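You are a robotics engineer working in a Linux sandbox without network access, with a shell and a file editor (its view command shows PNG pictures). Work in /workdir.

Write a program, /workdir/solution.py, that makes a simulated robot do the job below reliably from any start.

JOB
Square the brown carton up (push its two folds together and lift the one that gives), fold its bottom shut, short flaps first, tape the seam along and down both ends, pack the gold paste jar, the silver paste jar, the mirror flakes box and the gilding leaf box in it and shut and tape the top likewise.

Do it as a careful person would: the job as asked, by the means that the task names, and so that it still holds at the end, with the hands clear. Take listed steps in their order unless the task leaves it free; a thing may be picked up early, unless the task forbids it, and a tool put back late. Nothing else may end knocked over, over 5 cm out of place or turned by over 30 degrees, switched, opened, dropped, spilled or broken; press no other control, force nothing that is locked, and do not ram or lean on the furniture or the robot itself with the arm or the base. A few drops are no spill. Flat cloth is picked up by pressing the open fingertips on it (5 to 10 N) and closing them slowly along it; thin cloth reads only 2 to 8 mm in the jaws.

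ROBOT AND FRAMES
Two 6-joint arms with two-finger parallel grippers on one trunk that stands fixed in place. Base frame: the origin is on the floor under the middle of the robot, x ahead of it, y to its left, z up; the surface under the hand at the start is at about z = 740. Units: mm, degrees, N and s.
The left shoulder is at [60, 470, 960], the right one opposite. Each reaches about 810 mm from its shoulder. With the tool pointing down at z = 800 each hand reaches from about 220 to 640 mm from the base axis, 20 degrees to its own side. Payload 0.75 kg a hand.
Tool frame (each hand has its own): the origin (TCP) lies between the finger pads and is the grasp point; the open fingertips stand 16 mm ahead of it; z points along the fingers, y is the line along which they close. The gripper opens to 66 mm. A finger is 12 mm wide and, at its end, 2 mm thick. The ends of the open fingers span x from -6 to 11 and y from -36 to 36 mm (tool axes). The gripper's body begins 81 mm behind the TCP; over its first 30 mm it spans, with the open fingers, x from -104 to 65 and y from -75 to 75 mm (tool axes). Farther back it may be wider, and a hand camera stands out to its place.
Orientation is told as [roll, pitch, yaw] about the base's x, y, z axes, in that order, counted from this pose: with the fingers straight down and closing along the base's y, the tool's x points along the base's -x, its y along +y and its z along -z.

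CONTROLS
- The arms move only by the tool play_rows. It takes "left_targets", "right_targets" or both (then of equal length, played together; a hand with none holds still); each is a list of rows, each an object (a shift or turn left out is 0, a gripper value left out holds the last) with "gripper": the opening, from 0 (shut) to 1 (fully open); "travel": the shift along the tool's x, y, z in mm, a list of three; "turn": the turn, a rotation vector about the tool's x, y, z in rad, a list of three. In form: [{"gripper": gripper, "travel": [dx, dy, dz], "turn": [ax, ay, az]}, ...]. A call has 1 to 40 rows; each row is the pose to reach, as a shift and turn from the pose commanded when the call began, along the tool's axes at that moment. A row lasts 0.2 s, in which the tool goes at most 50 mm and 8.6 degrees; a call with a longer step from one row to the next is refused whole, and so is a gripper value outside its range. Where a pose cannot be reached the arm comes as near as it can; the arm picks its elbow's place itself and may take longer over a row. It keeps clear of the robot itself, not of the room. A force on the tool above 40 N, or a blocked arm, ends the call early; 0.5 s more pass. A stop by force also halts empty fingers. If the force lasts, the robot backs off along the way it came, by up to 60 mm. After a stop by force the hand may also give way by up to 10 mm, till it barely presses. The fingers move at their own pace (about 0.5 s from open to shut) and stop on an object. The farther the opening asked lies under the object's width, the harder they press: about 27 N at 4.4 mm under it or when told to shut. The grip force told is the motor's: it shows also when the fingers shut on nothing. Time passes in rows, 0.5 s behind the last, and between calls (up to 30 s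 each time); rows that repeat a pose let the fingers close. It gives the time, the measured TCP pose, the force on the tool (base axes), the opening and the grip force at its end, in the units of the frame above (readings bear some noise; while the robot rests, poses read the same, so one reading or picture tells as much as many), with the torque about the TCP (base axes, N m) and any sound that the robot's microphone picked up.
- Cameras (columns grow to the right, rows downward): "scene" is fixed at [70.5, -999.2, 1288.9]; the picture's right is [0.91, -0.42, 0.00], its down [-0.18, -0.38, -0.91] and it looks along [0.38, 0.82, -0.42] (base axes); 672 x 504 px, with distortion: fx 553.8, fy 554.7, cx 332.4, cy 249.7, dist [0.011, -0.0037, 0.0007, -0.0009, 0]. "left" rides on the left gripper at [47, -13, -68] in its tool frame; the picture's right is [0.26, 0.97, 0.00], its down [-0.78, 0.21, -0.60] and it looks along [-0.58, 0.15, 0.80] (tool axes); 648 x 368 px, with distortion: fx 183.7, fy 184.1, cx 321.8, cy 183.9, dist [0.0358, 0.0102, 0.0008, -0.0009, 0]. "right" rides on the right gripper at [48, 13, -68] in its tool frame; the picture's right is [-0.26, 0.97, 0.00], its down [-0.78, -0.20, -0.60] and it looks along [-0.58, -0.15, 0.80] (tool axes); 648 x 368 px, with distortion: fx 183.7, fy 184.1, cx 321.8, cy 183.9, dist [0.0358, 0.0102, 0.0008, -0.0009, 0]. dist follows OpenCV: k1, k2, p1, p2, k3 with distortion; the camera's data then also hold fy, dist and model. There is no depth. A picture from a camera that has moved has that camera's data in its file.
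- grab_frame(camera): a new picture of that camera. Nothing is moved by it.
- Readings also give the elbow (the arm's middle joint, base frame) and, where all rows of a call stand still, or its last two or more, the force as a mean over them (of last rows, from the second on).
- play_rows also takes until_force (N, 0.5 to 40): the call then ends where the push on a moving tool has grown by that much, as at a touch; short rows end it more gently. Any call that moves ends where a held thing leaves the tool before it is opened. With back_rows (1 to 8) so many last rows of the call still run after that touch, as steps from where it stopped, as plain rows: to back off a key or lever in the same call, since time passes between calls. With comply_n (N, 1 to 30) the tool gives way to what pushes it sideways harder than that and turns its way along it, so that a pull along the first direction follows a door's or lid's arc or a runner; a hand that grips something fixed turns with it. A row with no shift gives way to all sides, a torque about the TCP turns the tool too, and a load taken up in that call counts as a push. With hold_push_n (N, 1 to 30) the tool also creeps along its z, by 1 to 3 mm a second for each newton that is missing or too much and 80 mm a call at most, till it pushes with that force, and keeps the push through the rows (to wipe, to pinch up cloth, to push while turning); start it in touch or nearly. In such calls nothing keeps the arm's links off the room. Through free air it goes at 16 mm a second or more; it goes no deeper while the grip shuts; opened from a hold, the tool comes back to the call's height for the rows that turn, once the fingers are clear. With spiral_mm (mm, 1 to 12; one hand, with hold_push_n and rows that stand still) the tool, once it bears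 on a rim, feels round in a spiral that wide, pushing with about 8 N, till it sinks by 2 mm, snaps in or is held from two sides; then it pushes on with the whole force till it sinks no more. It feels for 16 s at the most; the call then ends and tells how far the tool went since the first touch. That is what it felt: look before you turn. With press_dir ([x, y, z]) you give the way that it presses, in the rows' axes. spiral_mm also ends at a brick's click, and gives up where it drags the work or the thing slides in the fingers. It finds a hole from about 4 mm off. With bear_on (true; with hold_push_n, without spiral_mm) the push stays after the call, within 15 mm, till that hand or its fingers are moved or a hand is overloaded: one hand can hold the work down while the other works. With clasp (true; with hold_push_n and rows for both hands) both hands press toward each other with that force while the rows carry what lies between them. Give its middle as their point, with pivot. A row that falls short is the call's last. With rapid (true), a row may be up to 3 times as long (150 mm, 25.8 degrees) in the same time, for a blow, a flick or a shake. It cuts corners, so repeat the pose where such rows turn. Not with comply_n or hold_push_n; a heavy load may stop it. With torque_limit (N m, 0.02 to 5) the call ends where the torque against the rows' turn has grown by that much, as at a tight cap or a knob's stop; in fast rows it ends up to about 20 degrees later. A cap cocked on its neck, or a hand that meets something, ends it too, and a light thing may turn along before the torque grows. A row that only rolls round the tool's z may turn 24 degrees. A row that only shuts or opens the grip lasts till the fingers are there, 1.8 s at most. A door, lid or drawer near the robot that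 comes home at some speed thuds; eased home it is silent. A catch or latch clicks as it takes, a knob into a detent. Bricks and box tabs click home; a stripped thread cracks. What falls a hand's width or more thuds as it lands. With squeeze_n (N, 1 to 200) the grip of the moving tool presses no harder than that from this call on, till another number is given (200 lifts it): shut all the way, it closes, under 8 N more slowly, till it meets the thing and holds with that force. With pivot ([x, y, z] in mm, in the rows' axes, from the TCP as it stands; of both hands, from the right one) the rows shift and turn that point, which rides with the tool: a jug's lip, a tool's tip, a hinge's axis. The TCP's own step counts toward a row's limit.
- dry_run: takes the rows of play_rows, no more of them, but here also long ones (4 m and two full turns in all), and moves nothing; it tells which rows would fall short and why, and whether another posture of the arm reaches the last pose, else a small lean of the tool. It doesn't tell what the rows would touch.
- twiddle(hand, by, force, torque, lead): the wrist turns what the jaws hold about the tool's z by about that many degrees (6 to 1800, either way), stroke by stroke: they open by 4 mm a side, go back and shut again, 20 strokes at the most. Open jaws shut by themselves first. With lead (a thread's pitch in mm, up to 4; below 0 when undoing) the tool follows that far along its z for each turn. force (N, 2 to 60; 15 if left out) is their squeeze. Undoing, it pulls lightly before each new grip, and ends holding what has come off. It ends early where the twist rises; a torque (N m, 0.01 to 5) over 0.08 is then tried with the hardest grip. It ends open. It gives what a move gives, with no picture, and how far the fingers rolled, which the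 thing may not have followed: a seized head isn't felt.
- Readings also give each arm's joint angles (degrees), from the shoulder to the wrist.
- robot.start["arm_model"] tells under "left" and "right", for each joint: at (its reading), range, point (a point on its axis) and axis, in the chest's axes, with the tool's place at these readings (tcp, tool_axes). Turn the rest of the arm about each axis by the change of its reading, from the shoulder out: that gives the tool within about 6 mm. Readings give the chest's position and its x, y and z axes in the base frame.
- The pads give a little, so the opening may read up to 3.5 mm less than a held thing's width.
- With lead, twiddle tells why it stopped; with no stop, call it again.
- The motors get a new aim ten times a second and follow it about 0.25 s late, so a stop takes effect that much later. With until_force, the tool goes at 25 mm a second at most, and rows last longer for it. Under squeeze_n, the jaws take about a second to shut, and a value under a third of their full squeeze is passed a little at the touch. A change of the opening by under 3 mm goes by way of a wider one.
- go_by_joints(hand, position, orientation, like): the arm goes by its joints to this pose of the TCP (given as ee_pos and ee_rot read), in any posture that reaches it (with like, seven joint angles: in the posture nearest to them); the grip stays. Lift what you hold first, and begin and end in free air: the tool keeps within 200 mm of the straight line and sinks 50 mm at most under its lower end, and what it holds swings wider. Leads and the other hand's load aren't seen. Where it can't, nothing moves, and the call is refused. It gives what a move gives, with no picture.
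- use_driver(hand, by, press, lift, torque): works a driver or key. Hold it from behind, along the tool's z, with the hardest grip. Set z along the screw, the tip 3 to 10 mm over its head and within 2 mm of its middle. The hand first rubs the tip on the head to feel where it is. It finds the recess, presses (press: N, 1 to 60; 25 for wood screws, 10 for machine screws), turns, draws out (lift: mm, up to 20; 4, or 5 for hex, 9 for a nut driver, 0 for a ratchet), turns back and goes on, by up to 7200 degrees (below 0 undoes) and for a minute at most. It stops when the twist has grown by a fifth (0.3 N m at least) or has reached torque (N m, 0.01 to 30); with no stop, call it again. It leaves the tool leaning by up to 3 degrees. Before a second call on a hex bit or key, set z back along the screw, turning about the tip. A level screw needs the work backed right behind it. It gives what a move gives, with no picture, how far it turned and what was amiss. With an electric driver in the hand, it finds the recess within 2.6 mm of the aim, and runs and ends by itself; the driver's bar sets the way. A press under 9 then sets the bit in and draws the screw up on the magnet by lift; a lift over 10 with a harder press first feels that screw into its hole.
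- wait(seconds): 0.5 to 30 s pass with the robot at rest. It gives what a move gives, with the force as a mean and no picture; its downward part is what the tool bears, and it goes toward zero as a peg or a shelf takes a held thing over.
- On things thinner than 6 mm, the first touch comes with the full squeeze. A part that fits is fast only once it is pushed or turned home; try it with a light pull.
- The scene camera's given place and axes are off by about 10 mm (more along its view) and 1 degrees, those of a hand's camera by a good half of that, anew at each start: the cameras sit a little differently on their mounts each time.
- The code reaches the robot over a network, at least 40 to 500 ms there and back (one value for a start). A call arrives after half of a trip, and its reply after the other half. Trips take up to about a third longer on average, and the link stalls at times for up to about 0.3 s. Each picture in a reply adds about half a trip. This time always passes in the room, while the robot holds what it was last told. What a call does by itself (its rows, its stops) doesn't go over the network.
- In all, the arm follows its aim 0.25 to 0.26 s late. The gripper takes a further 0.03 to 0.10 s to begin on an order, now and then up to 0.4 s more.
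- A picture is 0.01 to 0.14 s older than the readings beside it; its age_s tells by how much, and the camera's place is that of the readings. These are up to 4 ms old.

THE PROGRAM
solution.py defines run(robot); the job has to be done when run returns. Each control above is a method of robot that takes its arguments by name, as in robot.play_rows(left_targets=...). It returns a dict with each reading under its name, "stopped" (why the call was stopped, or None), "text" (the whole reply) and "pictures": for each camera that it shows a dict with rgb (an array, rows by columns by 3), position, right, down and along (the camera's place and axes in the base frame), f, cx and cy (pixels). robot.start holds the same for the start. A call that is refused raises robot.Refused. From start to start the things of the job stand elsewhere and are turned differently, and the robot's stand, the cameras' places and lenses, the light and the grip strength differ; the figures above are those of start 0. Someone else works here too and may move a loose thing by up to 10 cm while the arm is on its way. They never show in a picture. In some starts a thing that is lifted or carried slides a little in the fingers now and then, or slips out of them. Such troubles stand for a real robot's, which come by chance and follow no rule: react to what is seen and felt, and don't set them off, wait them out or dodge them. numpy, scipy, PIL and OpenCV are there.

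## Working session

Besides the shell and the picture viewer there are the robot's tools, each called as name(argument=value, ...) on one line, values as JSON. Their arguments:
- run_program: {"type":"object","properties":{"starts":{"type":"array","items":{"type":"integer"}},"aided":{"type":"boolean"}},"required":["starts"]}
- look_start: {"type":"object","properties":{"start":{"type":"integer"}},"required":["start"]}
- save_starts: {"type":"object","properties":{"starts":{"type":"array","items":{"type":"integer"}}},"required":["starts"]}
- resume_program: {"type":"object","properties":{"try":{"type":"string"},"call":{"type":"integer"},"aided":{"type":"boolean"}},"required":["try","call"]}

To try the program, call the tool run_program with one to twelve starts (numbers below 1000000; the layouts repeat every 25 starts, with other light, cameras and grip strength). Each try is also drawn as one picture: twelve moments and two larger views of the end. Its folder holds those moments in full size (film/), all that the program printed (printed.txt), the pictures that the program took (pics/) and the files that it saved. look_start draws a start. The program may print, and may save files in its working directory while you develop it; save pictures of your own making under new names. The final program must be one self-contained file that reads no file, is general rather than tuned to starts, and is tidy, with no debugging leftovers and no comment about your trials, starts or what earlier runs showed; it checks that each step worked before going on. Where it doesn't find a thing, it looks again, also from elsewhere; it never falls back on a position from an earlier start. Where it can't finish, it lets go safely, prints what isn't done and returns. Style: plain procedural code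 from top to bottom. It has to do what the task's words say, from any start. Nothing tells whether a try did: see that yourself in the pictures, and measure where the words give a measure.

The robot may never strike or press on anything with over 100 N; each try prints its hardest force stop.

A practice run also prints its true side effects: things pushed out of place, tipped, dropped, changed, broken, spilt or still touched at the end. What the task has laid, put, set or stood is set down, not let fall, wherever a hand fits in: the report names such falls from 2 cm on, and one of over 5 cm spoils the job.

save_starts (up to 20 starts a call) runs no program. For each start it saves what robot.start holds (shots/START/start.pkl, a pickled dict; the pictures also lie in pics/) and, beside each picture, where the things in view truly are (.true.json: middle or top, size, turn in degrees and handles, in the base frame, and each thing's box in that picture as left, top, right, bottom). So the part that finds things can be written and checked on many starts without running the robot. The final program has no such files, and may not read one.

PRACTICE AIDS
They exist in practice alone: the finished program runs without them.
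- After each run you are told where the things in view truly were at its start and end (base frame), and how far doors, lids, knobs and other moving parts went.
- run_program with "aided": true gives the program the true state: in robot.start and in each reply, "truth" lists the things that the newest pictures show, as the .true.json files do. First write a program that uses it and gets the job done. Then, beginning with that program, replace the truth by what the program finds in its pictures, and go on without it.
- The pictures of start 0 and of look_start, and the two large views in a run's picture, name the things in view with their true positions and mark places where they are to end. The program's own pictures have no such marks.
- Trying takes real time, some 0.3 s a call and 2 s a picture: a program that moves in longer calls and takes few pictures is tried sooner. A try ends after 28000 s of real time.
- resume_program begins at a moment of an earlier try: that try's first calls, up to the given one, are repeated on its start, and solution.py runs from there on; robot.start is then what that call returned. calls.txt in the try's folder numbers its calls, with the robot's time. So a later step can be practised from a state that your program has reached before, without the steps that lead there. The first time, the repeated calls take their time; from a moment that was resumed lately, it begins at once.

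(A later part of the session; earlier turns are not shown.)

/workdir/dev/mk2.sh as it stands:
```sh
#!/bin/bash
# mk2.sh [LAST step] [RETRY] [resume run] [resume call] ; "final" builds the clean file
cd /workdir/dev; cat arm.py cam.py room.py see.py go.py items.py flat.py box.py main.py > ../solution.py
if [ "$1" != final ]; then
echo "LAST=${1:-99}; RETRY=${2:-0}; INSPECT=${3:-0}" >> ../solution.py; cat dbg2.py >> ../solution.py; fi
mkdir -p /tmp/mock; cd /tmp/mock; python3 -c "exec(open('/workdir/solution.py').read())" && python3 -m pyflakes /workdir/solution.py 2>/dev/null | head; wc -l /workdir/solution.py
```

```bash
cd /workdir/dev; grep -v ' gun \[.*sh0\.[0-3]' ../runs/080*/out.txt | cut -c1-160 | head -20; grep -E '^#(28[7-9]|29.|3[012].|33[0-4]) ' ../runs/080_start438/trace.txt | sed -E 's/C\[.*//; s/ [0-9]+s [^ ]* / /; s/ q[0-9]+//' | paste - - - | cut -c1-170; grep -h 'slid' ../runs/077_*/out.txt | cut -c1-75 | paste - - | awk '{$1=$1};1' | cut -c1-120 | head -50
```

```text
resumed /workdir/runs/077_start438/out.txt
== #271 516s tape the bottom C[0 0 0 0 0 0] B:,,, T:,,, 
  #275 fit tape>find_carton:1087 w1 [390 -29 -12 90 90 90 86 85] sh0.95 err[-0.8  0.4  0.1 -0.2] B:91,92,90,90 T:,-0,0,1
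  #279 gun [494 -431 168 1] moved[-2 1 1 0] sh0.66 err[-1.5  0.5 -0.5]
  #329 gun [424 -482 11 0] moved[-24 -3 -1 0] sh0.55 err[10.2  2.6  0. ]
  #331 gun [410 -490 11 0] moved[-14 -8 1 0] sh0.64 err[-3.4 -5.4  1. ]
  #333 gun [411 -490 11 0] moved[0 0 0 0] sh0.67 err[-3.  -5.2  1. ]
  #336 gun [412 -491 11 0] moved[1 -1 0 0] sh0.42 err[-2.1 -6.1  0.6]
  #343 slid fit [7 9 -5 2 10 -5] 0.57
  #343 slid [0 0 -29]  gun[4 1 1][-1 2 1] roller[273 -430 -120]
  #349 gun [442 -484 12 0] moved[-6 -5 1 0] sh0.64 err[-3.6 -4.7  0.9]
== #349 620s turn it over C[391 -30 -13 90 116 0] B:,92,90, T:,,,1 
END C[391 -30 -13 90 116 0] B:,92,90, T:,,,1  real 158 calls 349 sim 620.0
#287 R[580 -472 1025]e[1 -1 -4]F[0 -1 1]w21.8 	#288 R[580 -472 1020]e[0 -1 -4]F[0 0 0]w21.8 	#289 R[581 -472 1016]e[1 -1 -4]F[0 0 1]w21.8 
#290 R[580 -471 1011]e[0 -1 -4]F[0 0 0]w21.8 	#291 R[581 -471 1009]e[1 -1 -1]F[1 0 4]w21.8 	#292 R[581 -471 1009]e[1 -1 2]F[0 0 5]w21.8 
#293 R[570 -473 1008]e[2 0 1]F[10 -1 -1]w21.8 	#294 R[560 -475 1008]e[2 0 2]F[9 -1 -1]w21.8 	#295 R[548 -477 1008]e[2 0 3]F[10 -1 0]w21.8 
#296 R[538 -480 1008]e[2 -1 3]F[8 0 0]w21.8 	#297 R[527 -482 1007]e[3 -1 4]F[8 -2 2]w21.8 	#298 R[516 -485 1007]e[3 -2 4]F[9 0 0]w21.8 
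#299 R[504 -487 1006]e[2 -1 5]F[7 -1 1]w21.8 	#300 R[494 -489 1006]e[2 -1 5]F[7 -1 0]w21.8 	#301 R[483 -490 1005]e[1 0 5]F[7 -1 2]w21.8 
#302 R[474 -492 1005]e[3 0 6]F[8 -1 0]w21.8 	#303 R[463 -494 1003]e[2 0 6]F[8 -1 -1]w21.8 	#304 R[454 -496 1001]e[3 0 6]F[7 0 1]w21.8 
#305 R[444 -498 998]e[3 0 5]F[7 -1 1]w21.8 	#306 R[434 -500 995]e[2 -1 5]F[6 0 0]w21.8 	#307 R[425 -502 991]e[3 0 6]F[7 -1 1]w21.8 
#308 R[415 -505 987]e[2 -1 5]F[6 -2 0]w21.8 	#309 R[407 -506 983]e[2 -1 5]F[8 -1 0]w21.8 	#310 R[398 -508 978]e[2 -2 6]F[6 -1 3]w21.8 
#311 R[391 -509 974]e[3 -1 6]F[6 -2 1]w21.8 	#312 R[382 -511 969]e[2 -1 6]F[5 -1 3]w21.8 	#313 R[374 -513 963]e[2 -1 5]F[5 -2 2]w21.8 
#314 R[367 -514 951]e[1 -1 3]F[-1 -1 5]w21.8 	#315 R[359 -515 937]e[0 -1 1]F[-1 0 4]w21.8 	#316 R[353 -515 924]e[0 0 1]F[0 0 5]w21.8 
#317 R[348 -516 911]e[1 1 2]F[-1 0 4]w21.8 	#318 R[342 -518 897]e[1 0 0]F[-1 -2 4]w21.8 	#319 R[337 -519 882]e[1 0 0]F[0 -2 4]w21.8 
#320 R[332 -520 867]e[1 0 -1]F[-1 -2 3]w21.8 	#321 R[328 -520 853]e[0 0 0]F[0 0 4]w21.8 	#322 R[325 -521 839]e[2 0 0]F[-1 -1 3]w21.8 
#323 R[321 -521 824]e[1 1 -1]F[0 -1 4]w21.8 	#324 R[318 -521 812]e[1 1 1]F[0 0 2]w21.8 	#325 R[315 -522 799]e[0 1 1]F[-5 1 2]w21.8 
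#326 R[314 -523 785]e[1 0 1]F[-5 0 3]w21.8 	#327 R[315 -522 783]e[2 1 -1]F[-5 0 3]w52.7 	#328 R[316 -524 845]e[3 0 0]F[0 0 -6]w52.7 
#330 R[360 -511 817]e[1 1 0]F[1 -1 2]w52.7g0 	#332 R[347 -518 816]e[1 2 -1]F[6 -2 -4]w52.7g0 	#334 R[346 -518 801]e[-1 2 -2]F[1 0 4]w52.7g0 
#29 gil slid>put_>take>find:1019 [571 56 80] moved[-8 5 0] sh0.80 err[-7 #31 gil slid>put_>take>find:1019 [571 55 80] mo
#41 gil slid>put_>find:1019 [534 87 -95] moved[-6 -3 -7] sh0.79 err[-8 7 #43 sil slid>put_>take>find:1019 [466 -95 -5] m
#45 sil slid>put_>take>find:1019 [467 -95 -11] moved[0 0 -6] sh0.91 err[0 #54 sil slid>put_>find:1019 [612 -262 18] move
#56 gol slid>put_>take>find:1019 [350 -65 -4] moved[1 2 -5] sh0.79 err[0 #58 gol slid>put_>take>find:1019 [350 -64 -1] m
#67 gol slid>put_>find:1019 [651 -340 10] moved[1 0 -2] sh0.67 err[2 1 0] #71 fit >slide_flat:1436 w1 [432 -285 -62 2] s
#85 fit >slide_flat:1436 w1 [378 -190 -62 3] sh0.66 err[-5.3 2.1 0.5 0 #247 slid fit [-8 2 2 0 1 -5] 0.52
#247 slid [-11 0 -1] gun[0 0 -1][1 1 1] roller[382 -519 -120] #257 slid fit [-2 4 2 0 0 0] 0.92
#257 slid [-2 0 1] gun[2 3 -2][0 0 1] roller[102 2 25] #552 slid fit [-5 1 -1 -1 1 -3] 0.49
#552 slid [-8 0 -2] gun[0 0 -2][0 1 1] roller[423 -517 -53] #562 slid fit [-3 5 3 0 0 -1] 0.91
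#562 slid [-3 0 3] gun[2 2 -1][-2 0 1] roller[100 0 24] #29 gil slid>put_>take>find:1019 [402 120 29] moved[-2 2 0] sh0.
#31 gil slid>put_>take>find:1019 [402 120 29] moved[0 0 0] sh0.93 err[0 4 #40 gil slid>put_>find:1019 [493 220 -30] move
#44 fit >slide_flat:1436 w1 [330 -63 -73 2] sh0.86 err[-0.1 2.9 -0.1 0. #174 slid fit [-1 2 3 -2 5 0] 0.63
#174 slid [-2 0 -9] gun[-2 1 0][-1 3 0] roller[303 -420 -129] #184 slid fit [2 5 -11 -1 1 -1] 0.78
#184 slid [1 0 -10] gun[0 1 -7][-1 2 0] roller[95 3 38] #459 slid fit [-1 2 3 -1 5 0] 0.66
#459 slid [-1 0 -9] gun[-3 2 -1][-3 2 0] roller[299 -443 -54] #470 slid fit [3 9 -10 0 1 -2] 0.84
#470 slid [2 0 -10] gun[0 1 -6][0 2 0] roller[95 -1 33] #29 mir slid>put_>take>find:1019 [505 -9 67] moved[-2 3 0] sh0.8
#32 mir slid>put_>take>find:1019 [505 -9 67] moved[0 0 0] sh0.86 err[-2 7 #44 mir slid>put_>find:1019 [271 160 -113] mov
#48 fit >slide_flat:1436 w1 [413 -183 -39 2] sh0.95 err[0.1 0.1 0. 0.2] #59 sil slid>put_>take>find:1019 [473 145 -7] mo
#62 sil slid>put_>take>find:1019 [473 145 -8] moved[0 0 -1] sh0.79 err[-3 #71 sil slid>put_>find:1019 [470 180 -43] move
#75 fit >slide_flat:1436 w1 [343 -127 -38 2] sh0.80 err[0.2 0.5 0.1 0.1] #221 slid fit [0 4 2 -2 3 -1] 0.7
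#221 slid [-1 0 -5] gun[0 2 -1][0 2 0] roller[281 -376 -124] #232 slid fit [2 7 -8 -1 0 -3] 0.92
#232 slid [0 0 -4] gun[1 5 -2][-2 1 0] roller[96 0 37] #521 slid fit [-1 4 2 -1 2 -1] 0.62
#521 slid [-1 0 -4] gun[-1 2 -1][0 1 0] roller[302 -385 -50] #531 slid fit [0 4 -6 -1 -1 0] 0.88
#531 slid [-3 0 0] gun[0 3 -1][-1 -1 0] roller[96 -2 38] #29 gil slid>put_>take>find:1019 [467 125 159] moved[-1 -4 -1] 
#32 gil slid>put_>take>find:1019 [469 123 161] moved[1 -2 1] sh0.30 err[3 #36 gil slid>put_>take>find:1019 [460 128 158]
#36 gil slid>put_>take>find:1026 [460 128 159] moved[0 0 0] sh0.57 err[-5 #38 gil slid>put_>take>find:1019 [463 126 161]
#40 gil slid>put_>take>find:1019 [463 125 160] moved[0 0 0] sh0.38 err[-2 #49 gil slid>put_>find:1019 [481 146 -39] move
#51 sil slid>put_>take>find:1019 [569 -46 -3] moved[0 1 -7] sh0.77 err[2 #53 sil slid>put_>take>find:1019 [569 -44 0] mo
#62 sil slid>put_>find:1019 [587 -132 21] moved[-3 -2 -12] sh0.84 err[2 2 #64 mir slid>put_>take>find:1019 [451 -41 90] 
#66 mir slid>put_>take>find:1019 [453 -44 90] moved[2 -3 0] sh0.45 err[-1 #76 mir slid>put_>find:1019 [348 160 -47] move
#78 gol slid>put_>take>find:1019 [373 -49 33] moved[0 -1 14] sh0.60 err[0 #80 gol slid>put_>take>find:1019 [373 -50 28] 
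#89 gol slid>put_>find:1019 [552 198 -37] moved[2 -2 -8] sh0.59 err[0 1 0 #93 fit >slide_flat:1436 w1 [456 -248 -28 2] s
#106 fit >slide_flat:1436 w1 [354 -196 -28 2] sh0.71 err[ 0.7 1.6 0.8 - #238 slid fit [6 2 -3 -3 5 0] 0.69
#238 slid [6 0 -13] gun[4 1 1][-3 4 0] roller[361 -471 -126] #248 slid fit [1 3 -7 -2 2 -1] 0.95
#248 slid [0 0 -10] gun[6 1 -5][-3 3 0] roller[93 3 37] #512 slid fit [4 3 -4 -3 3 -1] 0.72
#512 slid [3 0 -11] gun[1 2 1][-1 3 0] roller[386 -468 -60] #524 slid fit [-1 2 -5 -1 2 0] 0.89
#524 slid [-3 0 -7] gun[5 1 -5][-1 2 0] roller[94 3 36] #29 sil slid>put_>take>find:1019 [618 55 2] moved[-7 7 8] sh0.77
#32 sil slid>put_>take>find:1019 [617 56 2] moved[-1 1 1] sh0.60 err[-4 9 #41 sil slid>put_>find:1019 [515 120 -61] move
#43 mir slid>put_>take>find:1019 [397 90 69] moved[2 -1 -2] sh0.91 err[2 #45 mir slid>put_>take>find:1019 [397 90 69] mo
#54 mir slid>put_>find:1019 [475 202 -34] moved[5 2 0] sh0.86 err[-1 6 0] #56 gil slid>put_>take>find:1019 [566 -78 52] 
#58 gil slid>put_>take>find:1019 [566 -78 52] moved[0 0 0] sh0.72 err[0 2 #69 gil slid>put_>find:1019 [600 -190 27] move
#73 fit >slide_flat:1436 w1 [341 -94 -63 1] sh0.88 err[ 0.6 4.2 0.1 -0. #200 slid fit [-1 4 4 1 5 -1] 0.63
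#200 slid [-2 0 -10] gun[1 0 1][-1 2 0] roller[324 -423 -122] #210 slid fit [5 0 -11 -1 5 0] 0.87
#210 slid [4 0 -19] gun[5 2 -7][-1 5 0] roller[96 15 31] #488 slid fit [-1 3 4 1 5 -1] 0.66
#488 slid [-2 0 -10] gun[1 0 0][-1 2 0] roller[324 -438 -51] #498 slid fit [2 1 -7 -1 1 -1] 0.85
#498 slid [1 0 -6] gun[3 2 -3][-2 1 -1] roller[94 -5 35] #190 slid fit [-4 3 8 -2 8 -1] 0.72
#190 slid [-7 0 -13] gun[2 1 -1][-1 5 0] roller[309 -519 -134] #203 slid fit [4 5 -6 -1 4 -3] 0.94
#203 slid [1 0 -13] gun[4 2 -6][1 4 -1] roller[97 8 26] #462 slid fit [-6 3 7 -3 5 -1] 0.71
#462 slid [-7 0 -5] gun[0 2 1][-2 2 0] roller[293 -544 -51] #472 slid fit [1 0 -4 -2 1 -4] 0.92
#472 slid [-2 0 -4] gun[1 2 -4][-2 1 -1] roller[95 4 29] #160 slid fit [4 0 -2 0 3 1] 0.49
```

```bash
cd /workdir/dev && mkdir -p bak81 && cp *.py bak81/ && ./mk2.sh final && wc /workdir/solution.py && cp /workdir/solution.py final_081.py && python3 -m py_compile /workdir/solution.py && grep -n "truth\|open(\|print(" /workdir/solution.py
```

```text
2161 /workdir/solution.py
 2161 13851 99086 /workdir/solution.py
2156:            print(f"Stopped: {why}. Not done: {', '.join(name for name, _ in STEPS[k:])}.")
```

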